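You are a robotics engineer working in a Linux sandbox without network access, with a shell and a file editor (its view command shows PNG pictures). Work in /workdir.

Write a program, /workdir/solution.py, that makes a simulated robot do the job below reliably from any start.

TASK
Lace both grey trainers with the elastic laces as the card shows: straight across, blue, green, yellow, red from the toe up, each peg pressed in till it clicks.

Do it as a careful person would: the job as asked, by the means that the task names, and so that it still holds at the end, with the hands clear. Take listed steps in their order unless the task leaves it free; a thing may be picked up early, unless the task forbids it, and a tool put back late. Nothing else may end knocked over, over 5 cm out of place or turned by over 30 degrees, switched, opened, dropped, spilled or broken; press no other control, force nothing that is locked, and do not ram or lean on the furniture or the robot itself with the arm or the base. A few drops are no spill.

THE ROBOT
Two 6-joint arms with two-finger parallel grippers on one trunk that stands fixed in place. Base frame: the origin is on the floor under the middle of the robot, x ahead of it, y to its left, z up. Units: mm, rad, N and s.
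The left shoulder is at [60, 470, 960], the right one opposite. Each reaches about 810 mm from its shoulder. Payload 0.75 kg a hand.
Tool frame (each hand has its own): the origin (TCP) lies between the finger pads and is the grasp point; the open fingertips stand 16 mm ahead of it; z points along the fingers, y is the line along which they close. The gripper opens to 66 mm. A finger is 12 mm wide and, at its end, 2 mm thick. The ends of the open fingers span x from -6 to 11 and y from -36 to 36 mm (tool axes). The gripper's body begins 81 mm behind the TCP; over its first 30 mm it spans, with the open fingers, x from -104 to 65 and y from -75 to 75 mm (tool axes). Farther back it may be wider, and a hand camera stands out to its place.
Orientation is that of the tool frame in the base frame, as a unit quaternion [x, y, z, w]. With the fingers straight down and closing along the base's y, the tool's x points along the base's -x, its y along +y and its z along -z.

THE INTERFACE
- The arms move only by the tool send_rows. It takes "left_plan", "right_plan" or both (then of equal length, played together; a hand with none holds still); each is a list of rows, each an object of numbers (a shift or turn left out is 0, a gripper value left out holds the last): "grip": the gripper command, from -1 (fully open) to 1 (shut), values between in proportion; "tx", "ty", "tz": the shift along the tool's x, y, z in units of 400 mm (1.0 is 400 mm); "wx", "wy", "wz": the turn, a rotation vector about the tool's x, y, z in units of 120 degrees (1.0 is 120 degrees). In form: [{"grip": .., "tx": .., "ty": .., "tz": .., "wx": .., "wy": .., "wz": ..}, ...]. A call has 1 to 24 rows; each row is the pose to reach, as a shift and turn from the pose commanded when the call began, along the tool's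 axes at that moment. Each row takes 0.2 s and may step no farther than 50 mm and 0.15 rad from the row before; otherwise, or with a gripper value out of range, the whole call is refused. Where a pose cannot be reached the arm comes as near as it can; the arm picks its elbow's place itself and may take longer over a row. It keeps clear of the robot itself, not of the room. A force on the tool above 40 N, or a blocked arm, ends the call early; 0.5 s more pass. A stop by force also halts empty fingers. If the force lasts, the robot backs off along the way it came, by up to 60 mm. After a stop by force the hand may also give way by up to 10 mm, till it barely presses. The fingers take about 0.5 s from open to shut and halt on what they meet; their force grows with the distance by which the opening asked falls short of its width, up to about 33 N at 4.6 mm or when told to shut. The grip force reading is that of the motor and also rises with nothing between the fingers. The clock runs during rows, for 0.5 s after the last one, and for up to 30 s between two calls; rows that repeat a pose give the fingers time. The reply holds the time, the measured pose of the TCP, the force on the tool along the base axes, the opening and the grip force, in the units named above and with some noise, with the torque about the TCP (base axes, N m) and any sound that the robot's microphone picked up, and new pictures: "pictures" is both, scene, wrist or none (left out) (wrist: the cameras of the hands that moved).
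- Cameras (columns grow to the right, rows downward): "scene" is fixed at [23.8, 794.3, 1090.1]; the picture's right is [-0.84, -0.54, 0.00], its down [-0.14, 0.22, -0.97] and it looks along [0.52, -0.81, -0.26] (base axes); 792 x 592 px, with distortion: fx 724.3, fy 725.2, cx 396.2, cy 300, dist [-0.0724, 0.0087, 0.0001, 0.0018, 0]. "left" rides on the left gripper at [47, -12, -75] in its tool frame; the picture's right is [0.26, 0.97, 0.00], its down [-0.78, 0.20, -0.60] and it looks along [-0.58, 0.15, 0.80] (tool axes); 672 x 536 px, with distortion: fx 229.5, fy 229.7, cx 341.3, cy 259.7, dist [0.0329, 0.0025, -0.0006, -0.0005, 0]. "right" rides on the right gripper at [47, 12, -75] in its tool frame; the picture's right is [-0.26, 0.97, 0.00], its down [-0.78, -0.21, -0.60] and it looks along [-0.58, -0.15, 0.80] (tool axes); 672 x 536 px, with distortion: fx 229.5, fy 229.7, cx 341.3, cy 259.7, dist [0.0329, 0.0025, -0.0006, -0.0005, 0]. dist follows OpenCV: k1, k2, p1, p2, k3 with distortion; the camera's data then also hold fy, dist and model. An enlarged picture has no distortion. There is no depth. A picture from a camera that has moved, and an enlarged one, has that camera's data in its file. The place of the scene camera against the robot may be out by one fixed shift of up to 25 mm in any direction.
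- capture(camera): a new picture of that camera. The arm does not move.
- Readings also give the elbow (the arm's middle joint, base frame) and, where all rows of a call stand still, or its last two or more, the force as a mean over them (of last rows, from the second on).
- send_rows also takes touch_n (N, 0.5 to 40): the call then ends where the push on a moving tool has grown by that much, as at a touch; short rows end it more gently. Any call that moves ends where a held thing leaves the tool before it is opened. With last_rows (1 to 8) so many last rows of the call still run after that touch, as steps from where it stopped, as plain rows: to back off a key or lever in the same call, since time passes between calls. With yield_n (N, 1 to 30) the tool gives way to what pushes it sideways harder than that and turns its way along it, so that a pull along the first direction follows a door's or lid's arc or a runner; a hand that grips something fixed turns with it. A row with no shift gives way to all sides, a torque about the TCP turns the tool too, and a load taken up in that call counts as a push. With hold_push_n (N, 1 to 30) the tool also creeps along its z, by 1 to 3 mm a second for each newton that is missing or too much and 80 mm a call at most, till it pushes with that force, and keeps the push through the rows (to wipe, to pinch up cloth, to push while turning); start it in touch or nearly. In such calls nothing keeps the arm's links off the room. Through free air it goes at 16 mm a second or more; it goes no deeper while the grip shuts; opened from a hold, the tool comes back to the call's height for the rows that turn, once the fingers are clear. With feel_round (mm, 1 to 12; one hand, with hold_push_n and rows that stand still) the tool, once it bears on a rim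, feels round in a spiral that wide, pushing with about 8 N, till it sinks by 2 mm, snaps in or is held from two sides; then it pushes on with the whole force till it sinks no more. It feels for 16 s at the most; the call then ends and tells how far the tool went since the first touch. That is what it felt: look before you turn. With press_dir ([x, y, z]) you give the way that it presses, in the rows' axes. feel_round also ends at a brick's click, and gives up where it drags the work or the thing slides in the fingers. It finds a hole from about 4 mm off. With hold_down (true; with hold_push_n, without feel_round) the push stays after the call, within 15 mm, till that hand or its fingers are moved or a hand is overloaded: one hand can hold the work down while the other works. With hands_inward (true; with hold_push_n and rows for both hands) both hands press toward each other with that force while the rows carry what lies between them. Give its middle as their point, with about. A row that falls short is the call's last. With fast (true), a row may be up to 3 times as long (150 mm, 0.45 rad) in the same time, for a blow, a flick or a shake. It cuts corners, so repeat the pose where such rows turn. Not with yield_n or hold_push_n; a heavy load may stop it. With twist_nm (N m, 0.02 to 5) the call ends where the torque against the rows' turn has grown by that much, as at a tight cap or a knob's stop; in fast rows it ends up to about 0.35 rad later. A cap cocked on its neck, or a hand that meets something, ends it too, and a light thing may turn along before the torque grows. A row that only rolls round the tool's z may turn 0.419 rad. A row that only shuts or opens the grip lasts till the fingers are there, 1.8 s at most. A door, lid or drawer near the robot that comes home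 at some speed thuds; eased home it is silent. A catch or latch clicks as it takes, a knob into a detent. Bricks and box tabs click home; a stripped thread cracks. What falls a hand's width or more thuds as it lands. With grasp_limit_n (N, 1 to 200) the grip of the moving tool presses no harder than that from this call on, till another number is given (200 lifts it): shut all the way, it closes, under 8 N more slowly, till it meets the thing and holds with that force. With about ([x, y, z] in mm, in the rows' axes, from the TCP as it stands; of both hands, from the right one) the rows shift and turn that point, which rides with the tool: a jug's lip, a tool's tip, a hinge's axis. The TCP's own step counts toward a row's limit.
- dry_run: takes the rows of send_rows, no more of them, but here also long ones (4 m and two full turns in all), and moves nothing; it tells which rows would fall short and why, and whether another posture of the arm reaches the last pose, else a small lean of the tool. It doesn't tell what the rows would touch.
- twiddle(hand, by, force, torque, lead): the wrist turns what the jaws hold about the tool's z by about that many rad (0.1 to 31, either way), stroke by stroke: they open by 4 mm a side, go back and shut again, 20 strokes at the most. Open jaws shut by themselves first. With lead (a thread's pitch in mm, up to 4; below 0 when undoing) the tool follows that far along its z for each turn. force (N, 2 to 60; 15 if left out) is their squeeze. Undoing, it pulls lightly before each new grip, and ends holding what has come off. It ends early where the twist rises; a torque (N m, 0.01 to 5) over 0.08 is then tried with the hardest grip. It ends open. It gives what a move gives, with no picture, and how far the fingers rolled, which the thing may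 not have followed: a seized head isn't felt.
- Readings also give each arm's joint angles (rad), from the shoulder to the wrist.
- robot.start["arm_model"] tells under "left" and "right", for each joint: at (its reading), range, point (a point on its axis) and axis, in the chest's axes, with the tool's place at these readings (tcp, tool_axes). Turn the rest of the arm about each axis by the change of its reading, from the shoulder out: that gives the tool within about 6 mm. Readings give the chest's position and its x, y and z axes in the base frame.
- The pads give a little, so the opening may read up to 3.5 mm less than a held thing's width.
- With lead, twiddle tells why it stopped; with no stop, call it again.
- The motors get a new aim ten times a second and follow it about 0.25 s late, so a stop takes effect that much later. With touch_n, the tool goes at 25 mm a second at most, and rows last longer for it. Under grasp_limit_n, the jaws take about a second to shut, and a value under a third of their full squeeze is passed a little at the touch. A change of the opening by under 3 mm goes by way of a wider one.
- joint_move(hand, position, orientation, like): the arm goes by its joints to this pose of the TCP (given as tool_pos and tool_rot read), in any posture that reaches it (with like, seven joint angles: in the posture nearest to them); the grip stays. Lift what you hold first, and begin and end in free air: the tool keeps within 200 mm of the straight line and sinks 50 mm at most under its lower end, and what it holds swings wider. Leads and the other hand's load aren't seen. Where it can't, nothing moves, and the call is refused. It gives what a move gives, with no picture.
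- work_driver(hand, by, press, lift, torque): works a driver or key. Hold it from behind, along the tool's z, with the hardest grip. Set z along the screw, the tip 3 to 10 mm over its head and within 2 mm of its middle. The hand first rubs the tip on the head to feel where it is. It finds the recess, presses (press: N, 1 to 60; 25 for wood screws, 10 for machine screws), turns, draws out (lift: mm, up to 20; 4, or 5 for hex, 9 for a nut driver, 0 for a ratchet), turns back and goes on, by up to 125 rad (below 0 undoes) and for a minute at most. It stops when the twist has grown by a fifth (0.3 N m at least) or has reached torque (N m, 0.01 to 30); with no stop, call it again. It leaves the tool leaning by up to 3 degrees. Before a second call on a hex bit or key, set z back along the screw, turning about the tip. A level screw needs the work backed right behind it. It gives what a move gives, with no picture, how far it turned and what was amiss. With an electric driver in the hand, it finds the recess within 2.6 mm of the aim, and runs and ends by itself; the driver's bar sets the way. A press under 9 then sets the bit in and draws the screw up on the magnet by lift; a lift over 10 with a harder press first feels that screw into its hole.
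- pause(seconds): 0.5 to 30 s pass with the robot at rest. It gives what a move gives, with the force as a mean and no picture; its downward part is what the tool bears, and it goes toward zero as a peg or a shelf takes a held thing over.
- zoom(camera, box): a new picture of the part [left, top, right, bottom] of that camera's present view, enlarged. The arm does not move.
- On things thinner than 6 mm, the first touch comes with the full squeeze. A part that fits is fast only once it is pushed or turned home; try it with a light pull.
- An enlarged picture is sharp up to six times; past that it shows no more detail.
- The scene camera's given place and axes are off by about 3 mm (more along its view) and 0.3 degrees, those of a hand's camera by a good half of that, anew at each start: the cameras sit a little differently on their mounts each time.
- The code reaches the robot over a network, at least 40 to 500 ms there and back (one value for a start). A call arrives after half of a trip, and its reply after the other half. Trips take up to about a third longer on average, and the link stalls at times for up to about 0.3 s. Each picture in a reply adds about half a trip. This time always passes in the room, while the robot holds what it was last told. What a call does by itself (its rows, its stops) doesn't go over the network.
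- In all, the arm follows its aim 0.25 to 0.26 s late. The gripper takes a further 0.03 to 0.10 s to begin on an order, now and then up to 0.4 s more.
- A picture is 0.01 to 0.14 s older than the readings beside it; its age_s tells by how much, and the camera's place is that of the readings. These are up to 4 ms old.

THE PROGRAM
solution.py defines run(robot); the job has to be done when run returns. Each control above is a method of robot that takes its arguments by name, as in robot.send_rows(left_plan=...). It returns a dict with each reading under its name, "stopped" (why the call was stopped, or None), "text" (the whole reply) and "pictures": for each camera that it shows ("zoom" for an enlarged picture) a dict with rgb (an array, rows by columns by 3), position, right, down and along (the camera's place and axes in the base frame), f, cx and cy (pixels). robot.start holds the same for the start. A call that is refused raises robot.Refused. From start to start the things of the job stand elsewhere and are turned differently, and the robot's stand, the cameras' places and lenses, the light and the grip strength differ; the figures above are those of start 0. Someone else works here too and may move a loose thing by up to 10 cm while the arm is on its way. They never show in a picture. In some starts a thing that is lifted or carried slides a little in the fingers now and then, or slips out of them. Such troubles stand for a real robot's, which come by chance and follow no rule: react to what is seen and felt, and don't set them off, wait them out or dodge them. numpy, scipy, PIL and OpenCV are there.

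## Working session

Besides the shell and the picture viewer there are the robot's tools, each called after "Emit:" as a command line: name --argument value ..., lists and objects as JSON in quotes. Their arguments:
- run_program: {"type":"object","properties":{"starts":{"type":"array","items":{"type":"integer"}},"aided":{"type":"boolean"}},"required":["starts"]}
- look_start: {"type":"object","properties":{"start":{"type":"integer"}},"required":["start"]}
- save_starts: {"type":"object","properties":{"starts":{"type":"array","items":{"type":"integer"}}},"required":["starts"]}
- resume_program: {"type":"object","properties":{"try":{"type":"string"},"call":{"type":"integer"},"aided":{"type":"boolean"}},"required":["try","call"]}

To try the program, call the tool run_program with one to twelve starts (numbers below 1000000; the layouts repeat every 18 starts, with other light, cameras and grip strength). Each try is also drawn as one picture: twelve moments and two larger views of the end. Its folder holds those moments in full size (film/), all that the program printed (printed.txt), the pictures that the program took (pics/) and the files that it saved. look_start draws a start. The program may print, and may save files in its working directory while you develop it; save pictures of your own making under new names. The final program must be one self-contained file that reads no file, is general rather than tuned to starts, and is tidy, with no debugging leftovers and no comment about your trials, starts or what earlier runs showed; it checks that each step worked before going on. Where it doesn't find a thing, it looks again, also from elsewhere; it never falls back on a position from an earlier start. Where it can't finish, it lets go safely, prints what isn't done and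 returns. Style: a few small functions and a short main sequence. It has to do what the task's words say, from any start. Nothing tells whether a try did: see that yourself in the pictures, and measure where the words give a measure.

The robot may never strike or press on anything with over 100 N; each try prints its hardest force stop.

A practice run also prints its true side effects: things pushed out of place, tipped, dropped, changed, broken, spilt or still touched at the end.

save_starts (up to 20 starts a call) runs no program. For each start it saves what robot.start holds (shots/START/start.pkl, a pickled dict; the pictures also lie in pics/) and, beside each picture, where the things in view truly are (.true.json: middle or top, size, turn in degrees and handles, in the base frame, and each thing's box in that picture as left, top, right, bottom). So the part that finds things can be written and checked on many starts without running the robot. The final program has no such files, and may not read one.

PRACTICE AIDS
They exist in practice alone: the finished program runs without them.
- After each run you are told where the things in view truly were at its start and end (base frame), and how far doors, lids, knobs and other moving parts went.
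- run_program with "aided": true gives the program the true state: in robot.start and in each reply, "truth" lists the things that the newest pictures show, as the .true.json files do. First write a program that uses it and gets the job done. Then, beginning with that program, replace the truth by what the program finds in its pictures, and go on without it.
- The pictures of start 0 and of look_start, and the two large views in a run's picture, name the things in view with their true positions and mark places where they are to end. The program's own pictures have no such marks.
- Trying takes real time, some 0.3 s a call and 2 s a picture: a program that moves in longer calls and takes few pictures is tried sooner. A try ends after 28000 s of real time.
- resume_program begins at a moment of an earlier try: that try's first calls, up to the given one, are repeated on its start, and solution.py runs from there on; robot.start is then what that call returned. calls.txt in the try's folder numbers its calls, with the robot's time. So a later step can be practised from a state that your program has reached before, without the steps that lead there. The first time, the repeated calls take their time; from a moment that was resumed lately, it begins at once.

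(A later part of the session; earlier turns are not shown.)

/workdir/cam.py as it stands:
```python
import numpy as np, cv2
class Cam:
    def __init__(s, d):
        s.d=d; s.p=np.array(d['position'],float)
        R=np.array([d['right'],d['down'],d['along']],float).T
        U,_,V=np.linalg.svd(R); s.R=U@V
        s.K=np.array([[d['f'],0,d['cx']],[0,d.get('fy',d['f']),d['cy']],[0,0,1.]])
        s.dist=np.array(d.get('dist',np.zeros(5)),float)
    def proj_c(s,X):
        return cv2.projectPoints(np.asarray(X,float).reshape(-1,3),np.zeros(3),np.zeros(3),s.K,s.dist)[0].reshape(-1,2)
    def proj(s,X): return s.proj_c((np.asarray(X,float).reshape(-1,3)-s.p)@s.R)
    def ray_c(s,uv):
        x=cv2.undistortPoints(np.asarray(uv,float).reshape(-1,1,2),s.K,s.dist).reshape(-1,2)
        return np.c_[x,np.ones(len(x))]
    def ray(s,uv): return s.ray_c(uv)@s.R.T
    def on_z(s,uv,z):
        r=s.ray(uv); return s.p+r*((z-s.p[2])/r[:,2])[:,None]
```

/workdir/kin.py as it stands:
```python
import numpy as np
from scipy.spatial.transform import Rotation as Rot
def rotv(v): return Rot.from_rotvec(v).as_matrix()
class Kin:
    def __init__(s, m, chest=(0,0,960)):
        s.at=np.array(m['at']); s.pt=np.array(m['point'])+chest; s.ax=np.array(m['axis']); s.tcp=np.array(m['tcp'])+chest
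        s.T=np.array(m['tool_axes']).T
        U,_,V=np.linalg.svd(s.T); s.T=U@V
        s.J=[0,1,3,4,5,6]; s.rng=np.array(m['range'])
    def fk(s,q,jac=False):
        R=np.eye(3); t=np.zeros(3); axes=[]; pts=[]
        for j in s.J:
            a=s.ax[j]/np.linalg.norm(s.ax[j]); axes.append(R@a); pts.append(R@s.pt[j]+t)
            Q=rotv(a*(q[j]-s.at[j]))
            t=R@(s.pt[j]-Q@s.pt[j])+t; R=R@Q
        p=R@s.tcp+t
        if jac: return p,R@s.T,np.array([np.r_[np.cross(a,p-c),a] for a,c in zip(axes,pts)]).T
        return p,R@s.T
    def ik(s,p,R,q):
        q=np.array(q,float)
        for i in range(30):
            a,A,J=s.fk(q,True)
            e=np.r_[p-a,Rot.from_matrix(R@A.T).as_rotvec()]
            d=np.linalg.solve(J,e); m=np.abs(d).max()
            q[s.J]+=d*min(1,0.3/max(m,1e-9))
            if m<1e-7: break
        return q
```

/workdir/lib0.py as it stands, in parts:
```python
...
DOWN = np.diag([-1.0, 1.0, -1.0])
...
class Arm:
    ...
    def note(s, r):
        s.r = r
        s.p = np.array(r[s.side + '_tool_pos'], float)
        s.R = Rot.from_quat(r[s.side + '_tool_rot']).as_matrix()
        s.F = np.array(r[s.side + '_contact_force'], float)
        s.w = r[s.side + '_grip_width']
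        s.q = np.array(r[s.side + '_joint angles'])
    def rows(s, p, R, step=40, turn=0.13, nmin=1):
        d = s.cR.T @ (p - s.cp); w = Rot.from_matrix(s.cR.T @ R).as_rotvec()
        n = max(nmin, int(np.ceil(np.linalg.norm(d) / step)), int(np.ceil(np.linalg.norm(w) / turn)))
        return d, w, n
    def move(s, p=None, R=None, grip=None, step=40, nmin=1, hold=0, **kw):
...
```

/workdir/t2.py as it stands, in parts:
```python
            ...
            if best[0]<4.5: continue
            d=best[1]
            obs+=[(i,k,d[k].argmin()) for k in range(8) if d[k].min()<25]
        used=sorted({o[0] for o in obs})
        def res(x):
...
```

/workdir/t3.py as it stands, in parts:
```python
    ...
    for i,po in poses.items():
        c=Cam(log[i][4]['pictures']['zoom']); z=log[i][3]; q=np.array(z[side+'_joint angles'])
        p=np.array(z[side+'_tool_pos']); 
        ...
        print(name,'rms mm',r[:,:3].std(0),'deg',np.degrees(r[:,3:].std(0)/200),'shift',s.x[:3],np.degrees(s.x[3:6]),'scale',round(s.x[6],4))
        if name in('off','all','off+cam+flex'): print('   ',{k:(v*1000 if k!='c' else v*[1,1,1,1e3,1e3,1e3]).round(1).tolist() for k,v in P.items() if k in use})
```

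View /workdir/v/a.png

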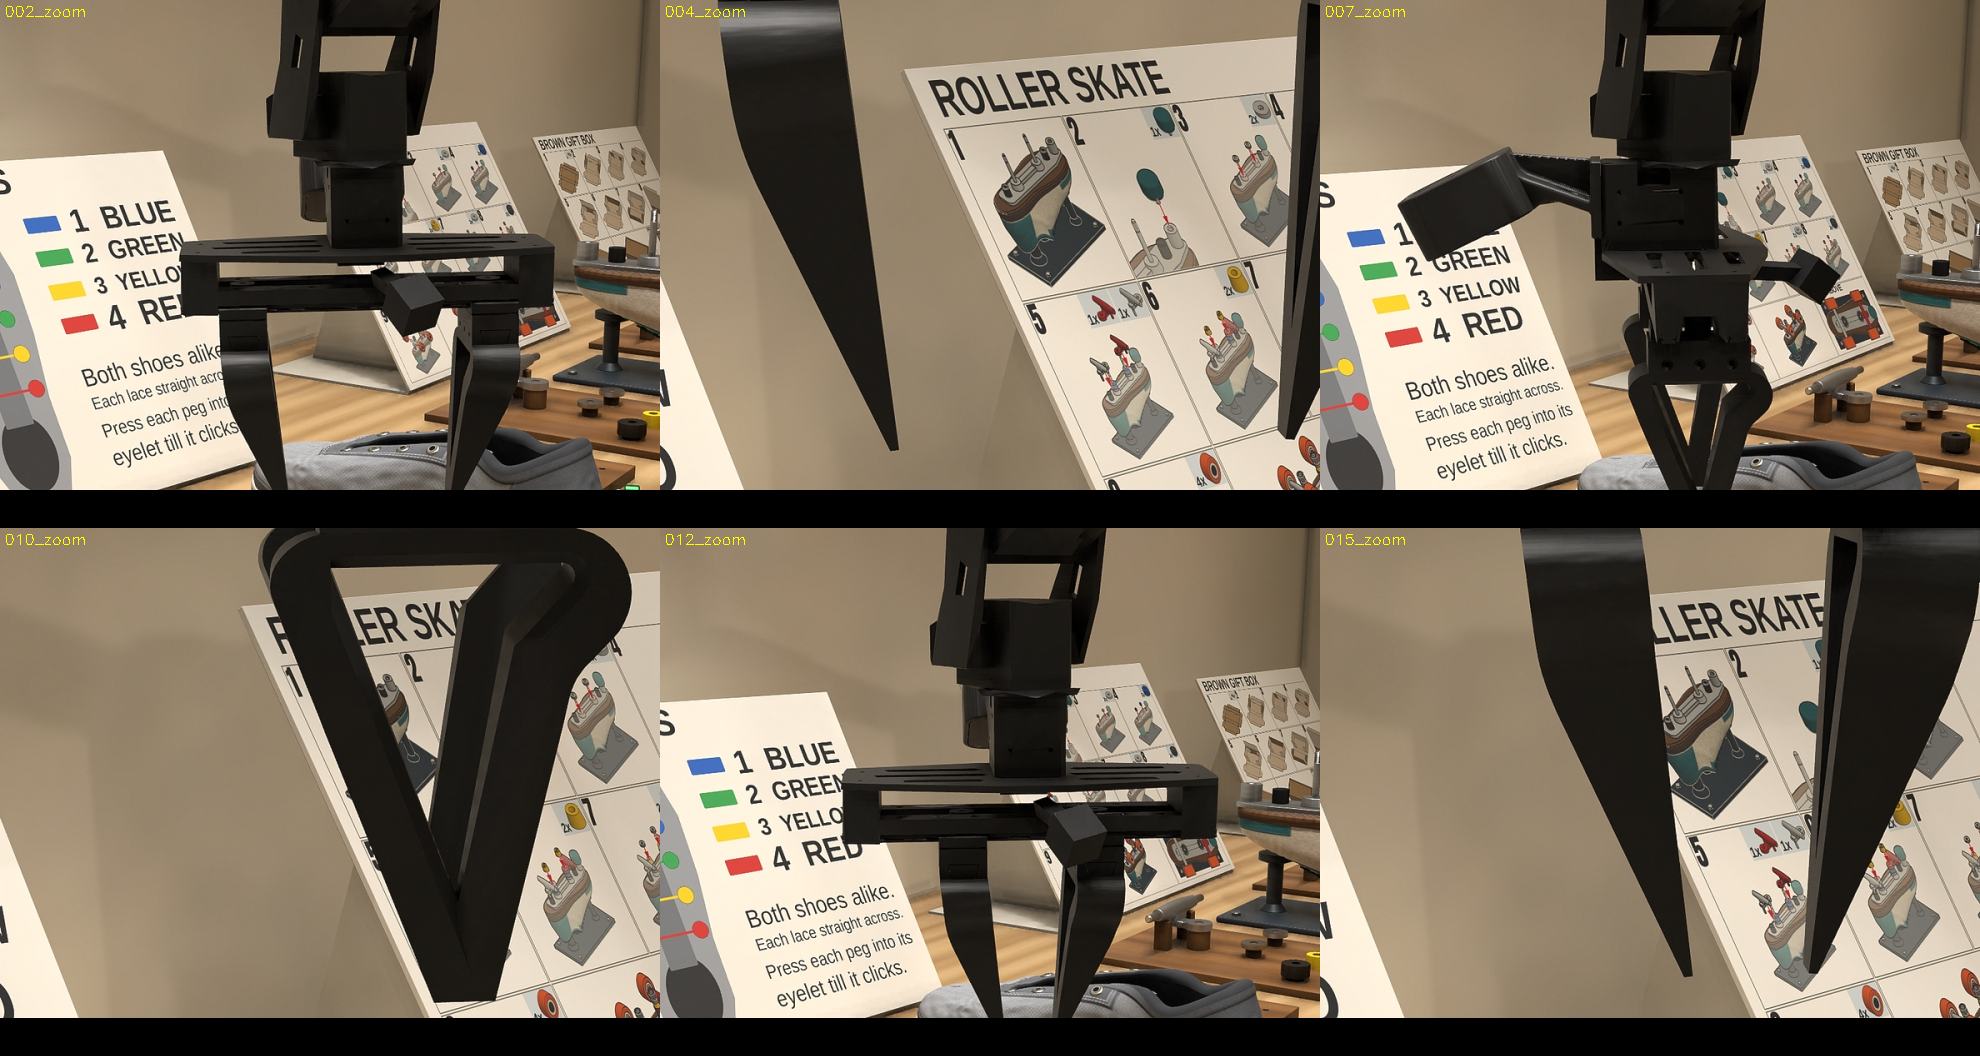

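View /workdir/v/b.png

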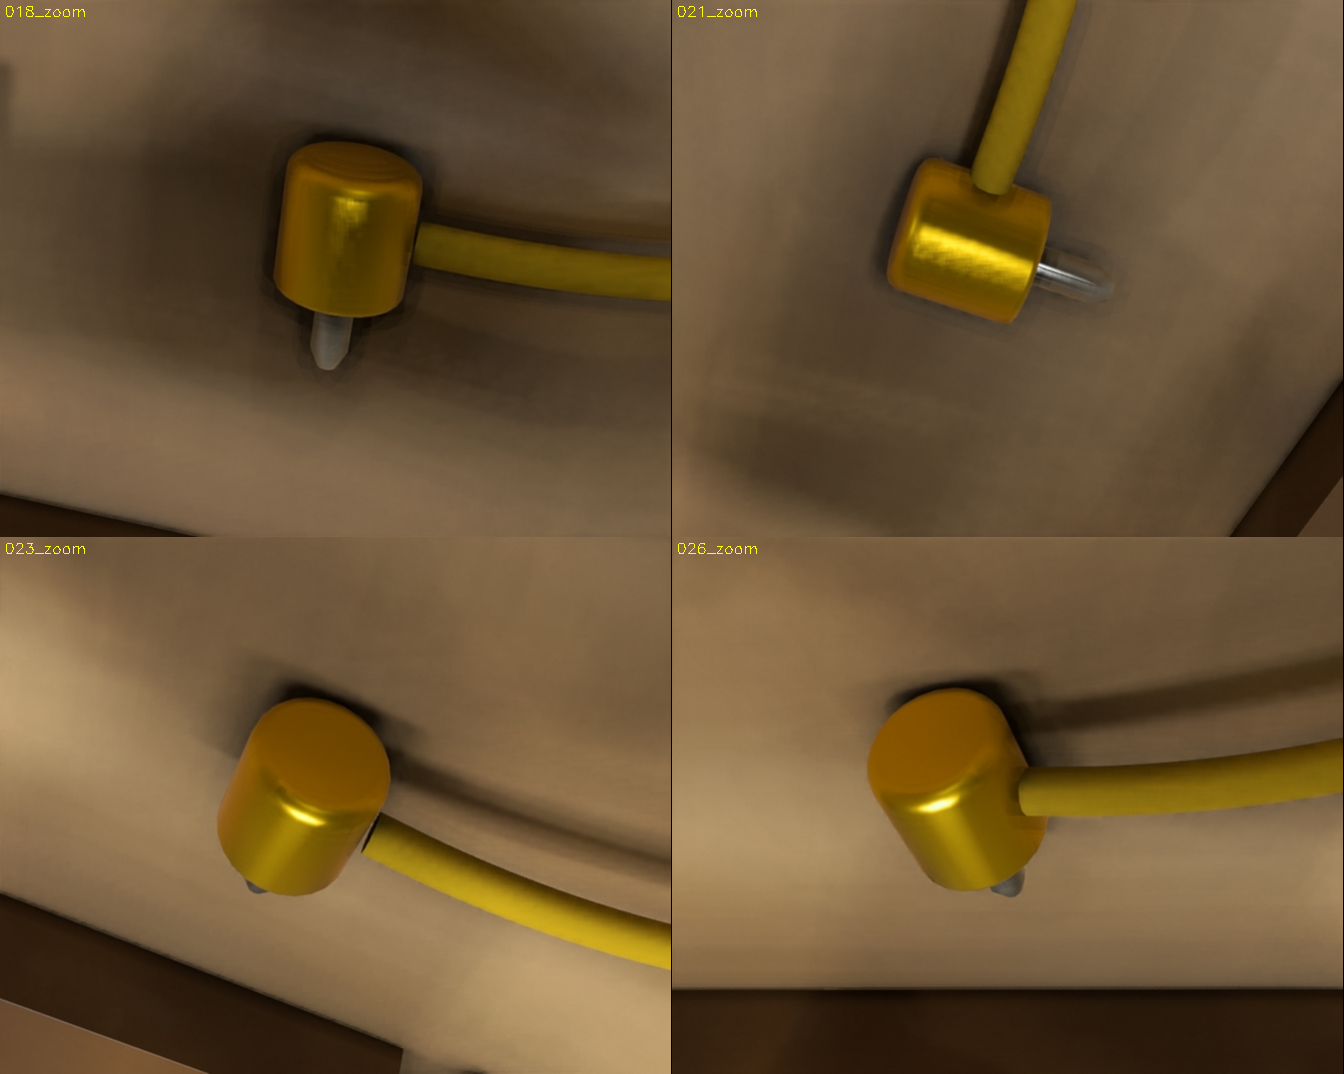

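```bash
cd /workdir; cat > exp.py <<'EOF'
def run(robot):
    log = []
    rng = np.random.default_rng(0)
    for side, sg in (('left', 1), ('right', -1)):
        A = Arm(robot, side); K = Kin(robot.start['arm_model'][side]); home = A.p.copy()
        for P, R in (([500, 130 * sg, 900], rotv([0, -0.7, 0]) @ DOWN), ([380, 300 * sg, 850], DOWN)):
            P = np.array(P, float)
            r = robot.joint_move(hand=side, position=list(P), orientation=list(Rot.from_matrix(R).as_quat())); A.note(r)
            A.cp, A.cR = P.copy(), R.copy()
            q0 = K.ik(P, R, A.q); q = q0.copy()
            log.append((side, 'jm', q.copy(), r))
            for i in range(14):
                q = q0.copy(); q[K.J] += rng.uniform(-0.07, 0.07, 6)
                r = A.move(*K.fk(q), nmin=[1, 3, 8][i % 3]); log.append((side, 'big', q.copy(), r))
                if i % 4 == 0:
                    log.append((side, 'pause', q.copy(), robot.pause(seconds=1)))
            for d in (1, -1):
                for i in range(16):
                    q[K.J] += d * np.array([1, 1, -1, 1, 1, 1]) * (0.01 if i < 5 else 0.002)
                    r = A.move(*K.fk(q)); log.append((side, 'small', q.copy(), r))
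        A.move(home, DOWN)
    pickle.dump((robot.start['arm_model'], log), open('log.pkl', 'wb'))
EOF
cat lib0.py kin.py cam.py exp.py > solution.py
```

```text
(no output)
```

Emit:
run_program --starts '[0,17]'

```text
start 0: the program ran to its end; ended at 238 s after 206 calls; force stops 0; side effects: none; picture: runs/008_start0/film.png
truly, at the start (base frame, mm): blue elastic lace middle [446.0, 368.0, 744.0]; blue lace peg middle [440.0, 340.0, 746.0], turned 69.0 degrees; blue lace peg middle [458.0, 393.0, 746.0], turned -107.0 degrees; blue elastic lace middle [472.0, -139.0, 747.0]; blue lace peg middle [496.0, -154.0, 746.0], turned 150.0 degrees; blue lace peg middle [445.0, -137.0, 746.0], turned -9.0 degrees; green elastic lace middle [496.0, 265.0, 756.0]; green lace peg middle [512.0, 291.0, 758.0], turned -127.0 degrees; green lace peg middle [473.0, 245.0, 758.0], turned 46.0 degrees; green elastic lace middle [407.0, -194.0, 744.0]; green lace peg middle [419.0, -221.0, 746.0], turned 113.0 degrees; green lace peg middle [411.0, -164.0, 746.0], turned -96.0 degrees; yellow elastic lace middle [385.0, 328.0, 748.0]; yellow lace peg middle [378.0, 360.0, 746.0], turned -65.0 degrees; yellow lace peg middle [396.0, 298.0, 746.0], turned 99.0 degrees; yellow elastic lace middle [554.0, -94.0, 746.0]
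truly, at the end (base frame, mm): blue elastic lace middle [446.0, 368.0, 744.0]; blue lace peg middle [440.0, 340.0, 746.0], turned 69.0 degrees; blue lace peg middle [458.0, 393.0, 746.0], turned -107.0 degrees; blue elastic lace middle [472.0, -139.0, 747.0]; blue lace peg middle [496.0, -154.0, 746.0], turned 150.0 degrees; blue lace peg middle [445.0, -137.0, 746.0], turned -9.0 degrees; green elastic lace middle [496.0, 265.0, 756.0]; green lace peg middle [512.0, 291.0, 758.0], turned -127.0 degrees; green lace peg middle [473.0, 245.0, 758.0], turned 46.0 degrees; green elastic lace middle [407.0, -194.0, 744.0]; green lace peg middle [419.0, -221.0, 746.0], turned 113.0 degrees; green lace peg middle [411.0, -164.0, 746.0], turned -96.0 degrees; yellow elastic lace middle [385.0, 328.0, 748.0]; yellow lace peg middle [378.0, 360.0, 746.0], turned -65.0 degrees; yellow lace peg middle [396.0, 298.0, 746.0], turned 99.0 degrees; yellow elastic lace middle [554.0, -94.0, 746.0]

start 17: the program ran to its end; ended at 256 s after 206 calls; force stops 0; side effects: none; picture: runs/008_start17/film.png
truly, at the start (base frame, mm): blue elastic lace middle [632.0, 264.0, 745.0]; blue lace peg middle [656.0, 279.0, 746.0], turned -136.0 degrees; blue lace peg middle [611.0, 244.0, 746.0], turned 31.0 degrees; blue lace peg middle [540.0, -308.0, 746.0], turned -88.0 degrees; green elastic lace middle [510.0, 199.0, 756.0]; green lace peg middle [480.0, 204.0, 758.0], turned -5.0 degrees; green lace peg middle [537.0, 205.0, 746.0], turned -169.0 degrees; green elastic lace middle [325.0, -201.0, 747.0]; green lace peg middle [324.0, -171.0, 746.0], turned -84.0 degrees; green lace peg middle [337.0, -229.0, 746.0], turned 112.0 degrees; yellow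 elastic lace middle [377.0, 305.0, 745.0]; yellow lace peg middle [390.0, 334.0, 746.0], turned -116.0 degrees; yellow lace peg middle [353.0, 284.0, 746.0], turned 43.0 degrees; yellow elastic lace middle [456.0, -242.0, 760.0]; yellow lace peg middle [452.0, -274.0, 758.0], turned 76.0 degrees; yellow lace peg middle [466.0, -211.0, 758.0], turned -104.0 degrees
truly, at the end (base frame, mm): blue elastic lace middle [632.0, 264.0, 745.0]; blue lace peg middle [656.0, 279.0, 746.0], turned -136.0 degrees; blue lace peg middle [611.0, 244.0, 746.0], turned 31.0 degrees; blue elastic lace middle [538.0, -336.0, 748.0]; blue lace peg middle [540.0, -308.0, 746.0], turned -88.0 degrees; green elastic lace middle [510.0, 199.0, 756.0]; green lace peg middle [480.0, 204.0, 758.0], turned -5.0 degrees; green lace peg middle [537.0, 205.0, 746.0], turned -169.0 degrees; green elastic lace middle [325.0, -201.0, 747.0]; green lace peg middle [324.0, -171.0, 746.0], turned -84.0 degrees; green lace peg middle [337.0, -229.0, 746.0], turned 112.0 degrees; yellow elastic lace middle [377.0, 305.0, 745.0]; yellow lace peg middle [390.0, 334.0, 746.0], turned -116.0 degrees; yellow lace peg middle [353.0, 284.0, 746.0], turned 43.0 degrees; yellow elastic lace middle [456.0, -242.0, 760.0]; yellow lace peg middle [452.0, -274.0, 758.0], turned 76.0 degrees
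```

```bash
cd /workdir; cat > t4.py <<'EOF'
import pickle,sys
from kin import *
np.set_printoptions(suppress=True,linewidth=200,precision=1)
def fuse(K,r,side):
    q=np.array(r[side+'_joint angles']); p,R,J=K.fk(q,True)
    e=np.array(r[side+'_tool_pos'])-p
    A=np.vstack([J[:3]/0.1,np.eye(6)/0.0003]); d=np.linalg.lstsq(A,np.r_[e/0.1,np.zeros(6)],rcond=None)[0]
    q[K.J]+=d; return q
for run in ('008_start0','008_start17'):
    m,log=pickle.load(open(f'runs/{run}/log.pkl','rb'))
    seg=[]
    for l in log:
        if l[1]=='jm': seg.append([])
        seg[-1].append(l)
    for s in seg:
        side=s[0][0]; K=Kin(m[side]); Q=np.array([fuse(K,l[3],side)[K.J] for l in s]); C=np.array([l[2][K.J] for l in s]); E=(Q-C)*1000; D=np.diff(Q,axis=0,prepend=Q[:1])*1000
        tag=np.array([l[1] for l in s])
        print(run,side,C[0].round(2).tolist(), [l[3]['stopped'] for l in s if l[3]['stopped']], sum('reach' in l[3]['text'] for l in s))
        for t,th in (('big',5),('small',1)):
            for sg in (1,-1):
                print('  ',t,sg,' '.join('%6.1f+-%.1f'%(E[k,j].mean(),E[k,j].std()) for j in range(6) for k in [(tag==t)&(sg*D[:,j]>th)]))
        print('   pause',np.abs(D[tag=='pause']).mean(0))
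        if s is seg[0] and run=='008_start0':
            for t,e,d in zip(tag,E,D): print(t,e,d)
EOF
python3 t4.py
```

```text
008_start0 left [0.83, 0.5, 1.56, -0.79, 0.73, 1.34] [] 0
   big 1   -2.7+-1.2    4.0+-2.4    2.0+-2.3   -3.2+-3.3   -2.8+-3.0   -1.0+-4.3
   big -1    0.7+-0.9   34.3+-1.2   17.5+-3.0    5.1+-3.7    2.1+-3.0    5.2+-2.1
   small 1   -3.7+-1.6    6.3+-1.3    1.2+-2.7    1.1+-4.0   -1.6+-4.3   -1.9+-3.3
   small -1    3.2+-0.9   30.9+-1.8   13.9+-3.0    7.9+-3.3    4.4+-2.8   -2.9+-3.8
   pause [0.5 0.3 1.7 1.6 1.3 0. ]
jm [ 2.8  6.  -1.1 12.6  7.  -8.3] [0. 0. 0. 0. 0. 0.]
big [-2.4 35.  17.4  8.5 -5.1 -0.1] [ 14.   -3.2 -45.7 -71.7  31.7  66. ]
pause [-2.3 34.4 15.3  8.5 -4.  -0.1] [ 0.1 -0.6 -2.1 -0.   1.1  0. ]
big [ 2.3  6.5  4.3 -8.2 -4.6  8.3] [   0.3   36.4   59.4  111.9   -0.2 -119. ]
big [-3.3 34.3 -2.6  9.1  2.8 -2.1] [ 29.5 -69.6  19.2 -89.1  14.1  65. ]
big [-0.7  0.9 22.7  9.2  3.9 -2.9] [-75.4  21.1 -72.9  -7.1 -25.9  14. ]
big [-1.1  6.5  4.1 -4.7 -1.2  5.6] [ 43.8   0.1 117.1 106.   -3.    9. ]
pause [-0.9  6.6  5.4 -0.6 -1.   5.6] [0.2 0.1 1.3 4.1 0.1 0. ]
big [-4.5  7.1 19.4 -1.5  0.3  4.3] [   6.6    1.2 -106.8  -37.2  -21.1  -49. ]
big [ 0.4  2.5  2.2  0.8 -6.2  5.6] [-23.5  65.5  94.7 -48.6  -0.    3. ]
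big [-3.1 34.4 14.5  3.1  7.2 -4.5] [ 11.7 -45.3 -63.6  76.9 -34.7  32. ]
big [ 1.5  6.4  1.9  5.2 -3.6  2.5] [-66.9  41.2  42.7 -89.   80.  -72. ]
pause [ 1.9  6.7  3.4  3.2 -0.1  2.5] [ 0.4  0.3  1.5 -2.   3.5 -0. ]
big [-3.  35.9 13.7 -2.7 -0.6  0.4] [ 30.4 -66.3 -36.9  72.1 -90.9  -3. ]
big [-3.9 29.7 17.5  4.6 -2.9 -8.4] [  8.7   0.5 -46.6 -23.    7.2  78. ]
big [ 1.6  1.7  4.9  5.  -5.3 -0.1] [-23.2  76.2  25.9 -66.   43.9  44. ]
big [-0.6  6.1  0.2 -3.6 -3.1  4.4] [31.6  6.1 14.1 36.1  0.9 14. ]
pause [ 0.6  6.4  1.9 -3.9 -2.9  4.4] [ 1.2  0.4  1.7 -0.2  0.2  0. ]
big [-2.7 32.6  0.8 -3.  -0.1  5.7] [ 67.9 -43.1  35.   11.  -10.  -28. ]
small [-5.1 22.6 10.3  8.  -1.5 -6.3] [ 7.6 -0.  -0.5 21.   8.6 -2. ]
small [-3.1 12.4 20.5 -1.9 -8.4 -0.3] [12.  -0.1  0.2  0.   3.1 16. ]
small [-2.5  5.1 18.1 -5.1 -6.4  1.7] [ 10.6   2.7 -12.3   6.8  12.   12. ]
small [-4.9  5.8 16.1  1.  -4.4 -5.3] [  7.6  10.7 -12.   16.1  12.    3. ]
small [-5.8  4.9 17.5  2.9 -5.1 -4.3] [ 9.1  9.1 -8.6 11.9  9.4 11. ]
small [-6.6  5.2 16.   1.3 -5.4 -6.3] [ 1.2  2.3 -3.5  0.4  1.7 -0. ]
small [-4.8  5.1 16.8 -0.8 -5.5 -6.3] [ 3.8  1.9 -1.3 -0.1  1.9  2. ]
small [-3.9  4.  18.  -2.  -6.5 -5.3] [ 2.9  0.9 -0.7  0.8  0.9  3. ]
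small [-2.3  5.8 15.  -1.9  0.8 -0.3] [ 3.6  3.9 -5.   2.1  9.4  7. ]
small [-3.   6.  13.7 -3.9  0.6 -2.3] [ 1.3  2.2 -3.3  0.   1.7 -0. ]
small [-3.   8.5 13.3 -6.  -1.5 -0.3] [ 2.   4.5 -2.4 -0.1 -0.1  4. ]
small [-1.7  8.3 10.3 -3.1  3.7 -1.3] [ 3.3  1.8 -5.   4.9  7.2  1. ]
small [-2.7  6.7 10.8 -0.8  3.6 -3.3] [ 1.   0.4 -1.5  4.3  2.  -0. ]
small [-0.8  7.9  9.5 -3.1  4.6 -5.3] [ 3.9  3.1 -3.3 -0.3  3.  -0. ]
small [-2.6  6.3  9.9  4.1 -0.3 -5.3] [ 0.2  0.4 -1.6  9.1 -2.9  2. ]
small [-3.9  4.3 11.9  5.2  2.5 -7.3] [ 0.7 -0.  -0.   3.1  4.9 -0. ]
small [ 2.4 15.2  1.4  8.1  1.6  4.7] [ -3.7   1.   -0.5  -7.1 -11.    2. ]
small [ 3.7 24.8  2.5  4.3  1.8  0.7] [ -8.7  -0.4  11.1 -13.9  -9.8 -14. ]
small [ 0.9 28.9  4.7 11.1 -0.4 -1.3] [-12.8  -6.   12.1  -3.2 -12.2 -12. ]
small [ 2.9 31.8 -0.   7.2  5.8  2.7] [ -8.   -7.1   5.3 -13.9  -3.8  -6. ]
small [ 3.9 28.8  4.9  4.9  3.5  2.7] [ -9.  -13.   15.  -12.2 -12.3 -10. ]
small [ 5.4 29.9  3.6  7.   5.6  0.7] [-0.5 -1.   0.6  0.1  0.1 -4. ]
small [ 2.9 31.8  1.8  9.1  7.7 -3.3] [-4.5 -0.1  0.3  0.1  0.1 -6. ]
small [ 3.  32.2 -0.2 11.1  7.9 -3.3] [-1.9 -1.6  0.   0.  -1.8 -2. ]
small [ 3.2 32.2 -1.8 13.   7.5 -8.3] [-1.8 -2.   0.4 -0.1 -2.4 -7. ]
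small [ 3.7 34.4 -3.5 15.   8.7 -8.3] [-1.4  0.2  0.3 -0.  -0.8 -2. ]
small [ 3.6 34.2 -3.2 11.   6.9 -6.3] [-2.2 -2.3  2.3 -6.  -3.7  0. ]
small [ 3.7 31.3 -0.7 12.   6.6 -0.3] [-1.9 -4.9  4.5 -1.1 -2.4  4. ]
small [ 3.2 33.5 -2.2 12.2  3.7 -5.3] [-2.5  0.2  0.5 -1.8 -4.9 -7. ]
small [ 3.  31.6 -2.1 14.2  5.8 -5.3] [-2.2 -3.9  2.1 -0.   0.1 -2. ]
small [ 4.7 28.9  2.5  4.   6.5 -3.3] [ -0.3  -4.7   6.6 -12.1  -1.3  -0. ]
small [ 5.3 29.   2.4  4.1  6.3 -1.3] [-1.5 -1.9  1.8 -1.9 -2.2 -0. ]
008_start0 left [0.49, 0.24, 2.01, 0.0, 0.89, 0.49] [] 0
   big 1   -2.3+-2.9    2.6+-1.1   -0.3+-2.5   -3.0+-2.0   -3.1+-2.6   -1.9+-4.9
   big -1    2.6+-1.5   24.1+-2.0   14.0+-4.3    2.7+-1.8    3.3+-0.9    1.5+-2.9
   small 1   -3.9+-2.5    4.5+-4.8    1.3+-1.5   -1.5+-1.8   -3.4+-1.3   -4.0+-3.0
   small -1    2.6+-1.7   25.5+-1.9   13.4+-1.5    3.8+-2.8    1.2+-2.0    0.6+-4.2
   pause [0.1 0.8 1.5 2.2 0.6 1. ]
008_start0 right [0.83, 0.5, 1.56, -0.79, 0.73, 1.34] [] 0
   big 1   -0.8+-3.5    8.0+-1.8   -5.5+-3.3   -2.5+-4.8   -3.2+-3.2   -3.6+-5.0
   big -1    2.4+-2.7   35.3+-2.4   14.3+-2.0    5.5+-2.3    6.3+-3.4    4.2+-5.1
   small 1   -3.6+-1.0    6.0+-1.3   -1.1+-2.9   -0.9+-4.5   -4.7+-2.0   -0.2+-4.7
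   small -1    4.1+-1.1   37.6+-0.7   16.9+-2.6    6.3+-3.7    4.0+-2.8    1.1+-4.0
   pause [0.3 0.7 1.2 0.9 1.  0.5]
008_start0 right [0.49, 0.24, 2.01, 0.0, 0.9, 0.49] [] 0
   big 1   -2.4+-1.5    2.1+-3.0   -1.1+-4.4   -3.9+-2.4   -4.6+-3.6   -1.9+-3.5
   big -1    4.1+-2.6   25.0+-4.1   14.1+-4.7    1.5+-1.8    3.9+-4.5    2.7+-5.9
   small 1   -1.8+-1.4    3.3+-2.6   -0.8+-2.0   -3.4+-2.6   -0.7+-3.4   -0.3+-3.6
   small -1    3.6+-1.3   27.3+-1.2   13.9+-3.9    1.2+-2.3    3.5+-3.0    2.6+-2.9
   pause [0.1 0.6 1.9 0.1 0.2 0.5]
008_start17 left [0.83, 0.5, 1.56, -0.79, 0.73, 1.34] [] 0
   big 1   -0.5+-3.2    4.2+-3.2   -2.1+-3.4   -0.8+-6.9   -0.3+-4.0   -2.0+-9.3
   big -1    2.0+-1.3   37.4+-1.4   13.7+-6.3    9.6+-6.3    5.3+-5.1   -1.3+-5.7
   small 1   -3.2+-1.1    4.8+-1.3   -0.7+-3.7    2.7+-3.7   -3.5+-2.1   -2.5+-4.2
   small -1    1.8+-1.4   34.9+-1.3   14.5+-4.0    7.0+-3.8    6.9+-2.9   -3.4+-4.0
   pause [0.2 1.  2.2 4.1 0.4 1. ]
008_start17 left [0.49, 0.24, 2.01, 0.0, 0.89, 0.49] [] 0
   big 1   -2.2+-1.5    2.7+-1.7   -2.2+-4.2   -2.7+-3.6   -2.2+-4.9   -2.2+-3.1
   big -1    3.8+-2.6   28.6+-2.8   12.0+-4.7    6.7+-2.5    3.7+-3.5    1.3+-2.8
   small 1   -4.5+-1.2    6.0+-2.2    0.1+-1.8   -1.9+-1.9   -5.0+-3.6   -3.8+-2.4
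   small -1    1.9+-0.9   26.5+-2.1   13.2+-2.3    3.6+-2.4    2.2+-3.3   -0.7+-2.1
   pause [0.4 0.8 1.7 2.1 0.9 0.3]
008_start17 right [0.83, 0.5, 1.56, -0.79, 0.73, 1.34] [] 0
   big 1   -1.0+-2.3    6.3+-2.4    2.2+-5.6   -0.2+-5.0   -4.8+-3.2    0.3+-5.5
   big -1    2.5+-1.9   31.5+-4.6   12.4+-2.9    3.9+-4.7    4.4+-3.7    2.3+-6.2
   small 1   -1.9+-1.4    6.9+-1.9   -0.6+-4.0    0.4+-2.4   -1.7+-2.4   -0.1+-4.3
   small -1    3.3+-1.3   36.9+-1.5   13.7+-2.2    8.1+-4.5    7.6+-3.7   -2.2+-3.5
   pause [0.1 0.5 0.9 1.1 1.2 2.5]
008_start17 right [0.49, 0.24, 2.01, 0.0, 0.9, 0.49] [] 0
   big 1   -1.1+-4.0    4.5+-1.3   -0.3+-3.9   -4.1+-1.0   -2.1+-4.9   -0.6+-4.3
   big -1    2.1+-1.5   27.0+-3.3   10.5+-4.0    4.5+-2.4    3.3+-4.0    1.3+-5.0
   small 1   -1.0+-1.3    3.9+-1.3    0.2+-2.2   -2.6+-3.0   -4.9+-1.9    0.5+-1.9
   small -1    2.2+-1.9   25.3+-4.1   14.1+-1.3    3.5+-3.2    4.3+-2.7    0.5+-3.9
   pause [0.2 0.7 0.8 0.5 1.1 0.8]
```

```bash
cd /workdir
python3 - <<'EOF'
import re
s=open('/workdir/t2.py').read()
s=s.replace("            d=best[1]\n","            d=best[1]\n            if i in (12,15): continue\n")
open('/workdir/t2.py','w').write(s)
EOF
python3 t2.py | grep -A9 "^left" | tail -10; sed -i "s/for name,use in \[.*/for name,use in [('off+cam',['o','c'])]:/; s/if name in('off','all','off+cam+flex')/if 1/" t3.py; python3 t3.py
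python3 - <<'EOF'
import cv2,numpy as np
im=cv2.imread('/workdir/runs/007_start0/pics/021_zoom.png'); c=im[120:360,180:470]
a=cv2.imread('/workdir/runs/007_start0/pics/018_zoom.png')[130:370,220:510]
cv2.imwrite('/workdir/v/a.png',cv2.resize(np.hstack([c,a]),None,fx=3,fy=3,interpolation=cv2.INTER_CUBIC))
EOF
cat runs/007_start0/pics/021_zoom.json
```

```text
left 20 157 0.017626268671877218 0.1929679972595129
0 [559.89 164.98 811.53] [ 0.31 -0.08  0.95] tilt 18.4 r 2.25 0.16
1 [557.66 114.33 810.34] [ 0.31 -0.01  0.95] tilt 18.1 r 2.24 0.17
2 [535.24 167.9  816.4 ] [0.23 0.09 0.97] tilt 14.3 r 2.29 0.19
3 [533.03 113.8  815.08] [ 0.2  -0.17  0.96] tilt 15.6 r 2.23 0.22
4 [510.88 170.02 821.09] [0.26 0.17 0.95] tilt 17.8 r 2.28 0.18
5 [508.79 113.56 819.51] [ 0.21 -0.28  0.94] tilt 20.7 r 2.22 0.25
6 [486.11 172.18 825.46] [0.19 0.34 0.92] tilt 22.9 r 2.26 0.26
7 [484.1  113.3  823.13] [ 0.11 -0.55  0.83] tilt 34.1 r 2.21 0.22
spans [50.71 54.16 56.52 58.96]
left cam in tool [ 47.17 -12.11 -74.84] [0.57 0.36 0.56]
off+cam rms mm [0.12 0.13 0.13] deg [0.03 0.02 0.02] shift [-0.02 -3.82  0.47] [-1.21  0.32  2.14] scale 0.0114
    {'o': [0.0, 1.3, -3.4, 16.3, -6.7, 40.5], 'c': [0.8, 0.9, -2.0, 0.4, -0.8, -0.7]}
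right cam in tool [ 46.79  12.48 -76.12] [0.69 0.69 0.85]
off+cam rms mm [0.19 0.21 0.21] deg [0.05 0.03 0.06] shift [-6.52 14.91 -3.52] [ 2.77  1.92 -0.58] scale 0.0102
    {'o': [-0.0, 5.4, 1.9, 74.5, -20.0, 1.4], 'c': [-1.3, -0.4, 0.3, -1.3, 0.5, -0.1]}
{"position": [373.1, 343.8, 859.2], "right": [0.9082, 0.4184, -0.0098], "down": [0.3438, -0.7327, 0.5872], "along": [0.2386, -0.5367, -0.8093], "f": 1379.7, "cx": 307.5, "cy": 553.4, "age_s": 0.042}
```

View /workdir/v/a.png

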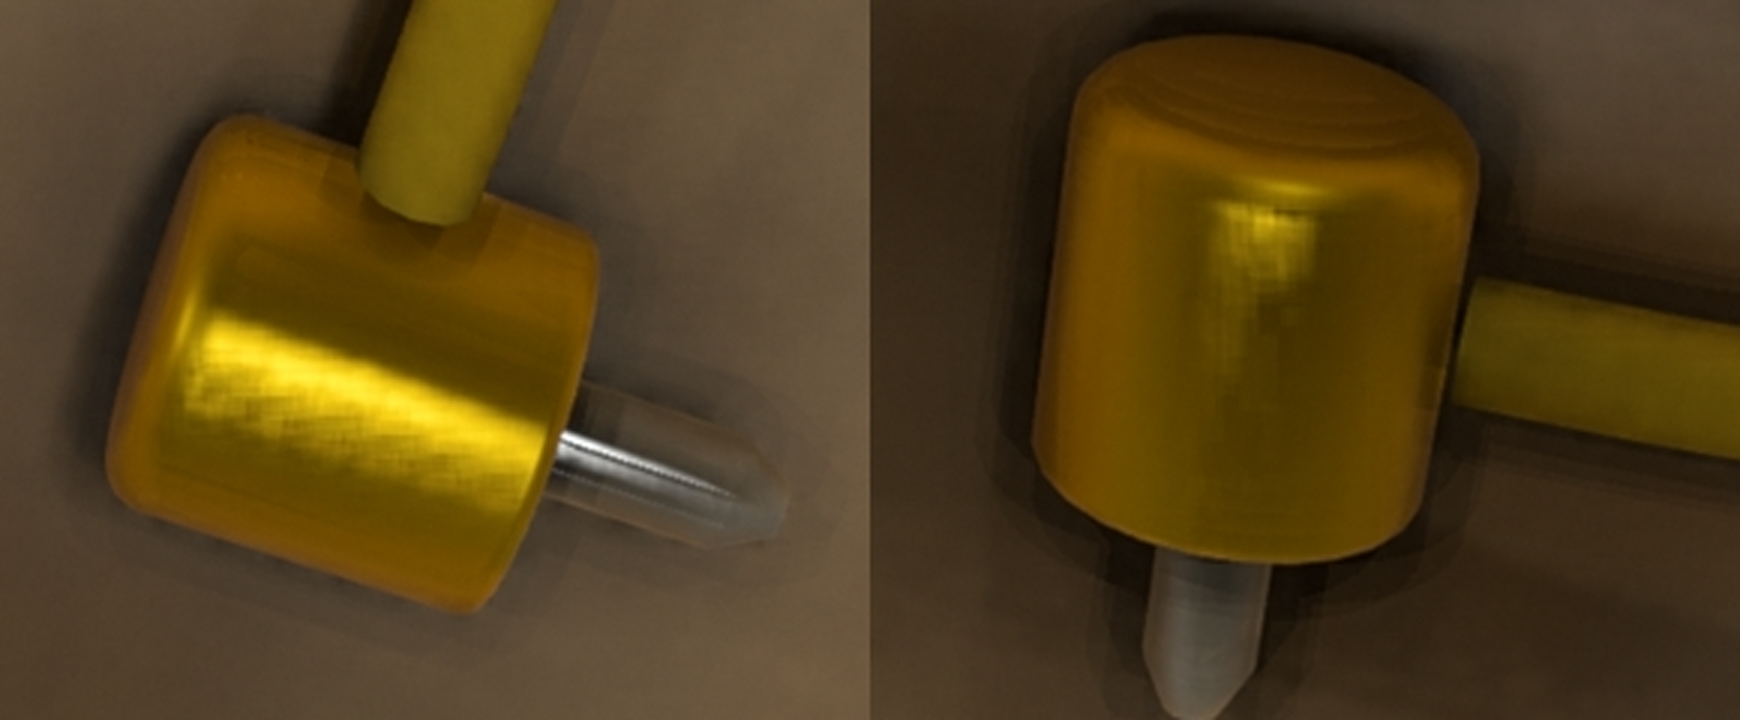

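```bash
cd /workdir; mkdir -p src; cat > src/a_core.py <<'EOF'
import numpy as np
import cv2
from scipy.ndimage import map_coordinates
from scipy.optimize import least_squares
from scipy.spatial.transform import Rotation

UP = np.array([0.0, 0.0, 1.0])
DOWN = np.diag([-1.0, 1.0, -1.0])
TIP = 16.0


def unit(v):
    v = np.asarray(v, float)
    return v / np.linalg.norm(v, axis=-1, keepdims=True)


def turn(v):
    return cv2.Rodrigues(np.asarray(v, float))[0]


def turn_of(R):
    return Rotation.from_matrix(R).as_rotvec()


def square(R):
    U, _, V = np.linalg.svd(R)
    return U @ V


def across(v, axis):
    return unit(v - axis * (v @ axis))


def angle(a, b):
    return np.arccos(np.clip(unit(a) @ unit(b), -1, 1))


def tool_axes(z, x):
    z = unit(z)
    x = across(x, z)
    return np.c_[x, np.cross(z, x), z]


class View:
    """A picture with its camera's place."""

    def __init__(self, pic):
        self.rgb = pic['rgb']
        self.p = np.array(pic['position'], float)
        self.R = square(np.array([pic['right'], pic['down'], pic['along']], float).T)
        self.f = pic['f']
        self.K = np.array([[pic['f'], 0, pic['cx']], [0, pic.get('fy', pic['f']), pic['cy']], [0, 0, 1.0]])
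        self.dist = np.array(pic.get('dist', np.zeros(5)), float)

    def pixels(self, X):
        Y = (np.asarray(X, float) - self.p) @ self.R
        x = Y[..., :2] / np.maximum(Y[..., 2:], 1.0)
        r2 = np.minimum((x * x).sum(-1, keepdims=True), 6.0)
        return x * (1 + self.dist[0] * r2 + self.dist[1] * r2 * r2) * self.K.diagonal()[:2] + self.K[:2, 2]

    def rays(self, uv):
        x = cv2.undistortPoints(np.asarray(uv, float).reshape(-1, 1, 2), self.K, self.dist).reshape(-1, 2)
        return unit(np.c_[x, np.ones(len(x))] @ self.R.T)

    def at_height(self, uv, z):
        d = self.rays(uv)
        return self.p + d * ((z - self.p[2]) / d[:, 2])[:, None]


class Arm:
    JOINTS = [0, 1, 3, 4, 5, 6]

    def __init__(self, robot, side):
        self.robot, self.side = robot, side
        self.sign = 1 if side == 'left' else -1
        model, J = robot.start['arm_model'][side], self.JOINTS
        chest = np.round(robot.start['chest position'], -1)
        self.at = np.array(model['at'])[J]
        self.limits = np.array(model['range'])[J]
        self.points = np.array(model['point'])[J] + chest
        self.axes = unit(np.array(model['axis'])[J])
        self.tcp, self.tool = np.array(model['tcp']) + chest, square(np.array(model['tool_axes']).T)
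        self.shoulder = self.points[1]
        self.offsets, self.mount = np.zeros(6), np.zeros(6)
        self.grip, self.aim, self.sounds = -1.0, None, []
        self.trim = np.zeros((2, 6))
        self.note(robot.start)
        view = View(robot.start['pictures'][side])
        p, R = self.chain(self.q)[:2]
        self.lens, self.eye = view, (R.T @ (view.p - p), R.T @ view.R)

    def chain(self, q):
        R, t, axes, points = np.eye(3), np.zeros(3), np.empty((6, 3)), np.empty((6, 3))
        for j in range(6):
            axes[j], points[j] = R @ self.axes[j], R @ self.points[j] + t
            R = R @ turn(self.axes[j] * (q[j] - self.at[j]))
            t = points[j] - R @ self.points[j]
        p = R @ self.tcp + t
        return p, R @ self.tool, np.c_[np.cross(axes, p - points), axes].T

    def pose(self, q=None):
        return self.chain((self.q if q is None else q) + self.offsets)[:2]

    def solve(self, p, R, q=None):
        q = (self.q if q is None else q) + self.offsets
        for _ in range(40):
            at, axes, J = self.chain(q)
            step = np.linalg.solve(J, np.r_[p - at, turn_of(R @ axes.T)])
            size = np.abs(step).max()
            q = q + step * min(1, 0.4 / max(size, 1e-9))
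            if size < 1e-5:
                return q - self.offsets
        return None

    def note(self, reply):
        self.reply = reply
        q = np.array(reply[self.side + '_joint angles'])[self.JOINTS]
        p, _, J = self.chain(q)
        miss = np.array(reply[self.side + '_tool_pos']) - p
        self.q = q + np.linalg.solve(J[:3].T @ J[:3] + np.eye(6) * 330 ** 2, J[:3].T @ miss)
        self.p, self.R = self.pose()
        self.width = reply[self.side + '_grip_width']
        self.force = np.array(reply[self.side + '_contact_force'])
        return reply

    def lag(self, q, way):
        p, R, _ = self.chain(q)
        reach = np.hypot(*(p - 110 * R[:, 2] - self.shoulder)[:2])
        rising = np.array([-2.5, 0.01 * reach, 0, -2, -3, -2]) / 1000 + self.trim[0]
        falling = np.array([2.7, 3.5 + 0.061 * reach, 14, 5, 4, 2]) / 1000 + self.trim[1]
        return (rising + falling) / 2 + way * (rising - falling) / 2

    def jump(self, q):
        p, R, _ = self.chain(q)
        like = list(np.insert(q, 2, 0))
        self.note(self.robot.joint_move(hand=self.side, position=list(p), orientation=list(Rotation.from_matrix(R).as_quat()), like=like))
        self.aim = p, R

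    def play(self, aims, grips=None, **options):
        if self.aim is None:
            self.jump(self.q - self.lag(self.q, 0))
        grips = [self.grip] * len(aims) if grips is None else grips
        for first in range(0, len(aims), 24):
            (p0, R0), rows = self.aim, []
            for q, self.grip in zip(aims[first:first + 24], grips[first:]):
                self.aim = self.chain(q)[:2]
                shift, spin = R0.T @ (self.aim[0] - p0) / 400, turn_of(R0.T @ self.aim[1]) / np.radians(120)
                rows.append(dict(zip(('grip', 'tx', 'ty', 'tz', 'wx', 'wy', 'wz'), map(float, [self.grip, *shift, *spin]))))
            self.last_aim = q
            reply = self.note(self.robot.send_rows(**{self.side + '_plan': rows}, **options))
            if reply['stopped'] or 'out of reach' in reply['text']:
                print('STOP', reply['text'].replace('\n', '; '))
                self.aim = None
                return False
        return True

    def line(self, p, R, step, spin=0.11, start=None):
        q = self.q if start is None else start
        p0, R0 = self.pose(q)
        w = turn_of(R @ R0.T)
        n = int(max(np.linalg.norm(p - p0) / step, np.linalg.norm(w) / spin)) + 1
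        path = []
        for s in np.arange(1, n + 1) / n:
            q = self.solve(p0 + s * (p - p0), turn(s * w) @ R0, q)
            if q is None:
                return None
            path.append(q)
        return path

    def follow(self, path, hold=0, **options):
        aims, before, way = [], self.q, np.zeros(6)
        for q in path:
            way = np.clip(way + (q - before) / 0.001, -1, 1)
            aims.append(q - self.lag(q, way))
            before = q
        return self.play(aims + aims[-1:] * hold, **options)

    def go(self, p, R, step=30, tol=None, tries=6, **options):
        path = self.line(p, R, step)
        assert path is not None, 'unreachable'
        if not self.follow(path, **options):
            return False
        for _ in range(tries if tol else 0):
            tip = (self.p + TIP * self.R[:, 2]) - (p + TIP * R[:, 2])
            print('      err', tip.round(2), ((self.q - path[-1]) * 1000).round(1))
            if np.linalg.norm(tip) < tol:
                break
            self.follow(path[-1:])
        return True

    def open_to(self, width, rows=3, **options):
        self.grip = float(np.clip(1 - width / 33.0, -1, 1))
        return self.play([self.q - self.lag(self.q, 0)] * rows, **options)

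    def place(self, view):
        """Move a hand picture's camera from where it is read to where it truly is."""
        R = view.R @ self.eye[1].T
        offsets, self.offsets = self.offsets, np.zeros(6)
        view.q = self.solve(view.p - R @ self.eye[0], R)
        self.offsets = offsets
        view.tool = p, R = self.pose(view.q)
        view.p, view.R = p + R @ (self.eye[0] + self.mount[:3]), R @ turn(self.mount[3:]) @ self.eye[1]
        return view

    def look(self):
        return self.place(View(self.robot.capture(camera=self.side)['pictures'][self.side]))

    def zoom(self, X, radius):
        lens = self.lens
        lens.p, lens.R = self.p + self.R @ self.eye[0], self.R @ self.eye[1]
        half = np.clip(lens.f * radius / np.linalg.norm(X - lens.p), 45, 260) * np.array([1.25, 1])
        uv = np.clip(lens.pixels(X), half, np.array(lens.rgb.shape[1::-1]) - half)
        box = [int(v) for v in np.r_[uv - half, uv + half]]
        return self.place(View(self.robot.zoom(camera=self.side, box=box)['pictures']['zoom']))
EOF
cat > src/b_peg.py <<'EOF'


HEAD_R, HEAD_HALF, PIN = 6.0, 6.0, 8.0
CIRCLE = np.c_[np.cos(np.arange(48) * np.pi / 24), np.sin(np.arange(48) * np.pi / 24)]


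def sample(img, uv):
    uv = np.asarray(uv, np.float32)
    flat = uv.reshape(-1, uv.shape[-2], 2)
    out = cv2.remap(img, flat, None, cv2.INTER_LINEAR, borderMode=cv2.BORDER_REPLICATE)
    return out.reshape(uv.shape[:-1] + img.shape[2:])


def colour_mask(rgb, colour):
    r, g, b = cv2.split(cv2.GaussianBlur(rgb.astype(np.float32), (0, 0), 0.8) + 3)
    if colour == 'blue':
        return (b > 1.6 * r) & (b > 1.15 * g) & (b > 25)
    if colour == 'green':
        return (g > 1.45 * r) & (g > 1.35 * b) & (g > 22)
    if colour == 'yellow':
        return (g > 3.0 * b) & (g > 0.5 * r) & (r > 0.9 * g) & (r > 35)
    return (r > 2.7 * g) & (r > 2.2 * b) & (r > 30)


def head_support(n, axis):
    """The head's farthest point along each direction n, from its middle."""
    along = (n @ axis)[:, None]
    radial = n - along * axis
    radial /= np.linalg.norm(radial, axis=1, keepdims=True) + 1e-9
    edge = np.where(along < 0, TOP_EDGE, FOOT_EDGE)
    return (HEAD_R - edge) * radial + np.sign(along) * (HEAD_HALF - edge) * axis + edge * n


TOP_EDGE, FOOT_EDGE = 1.4, 0.6


def head_outline(view, centre, axis, count=72):
    """Points of the head's outline in a picture, with their outward normals."""
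    sight = unit(centre - view.p)
    a = across(view.R[:, 0], sight)
    t = np.arange(240) * np.pi / 120
    n = np.cos(t)[:, None] * a + np.sin(t)[:, None] * np.cross(sight, a)
    tilt = n
    for _ in range(2):
        X = centre + head_support(tilt, axis)
        tilt = unit(n - sight * (((X - view.p) * n).sum(1) / ((X - view.p) @ sight))[:, None])
    hull = cv2.convexHull(view.pixels(centre + head_support(tilt, axis)).astype(np.float32), clockwise=False)[:, 0].astype(float)
    return hull
EOF
echo
```

```text
(no output)
```

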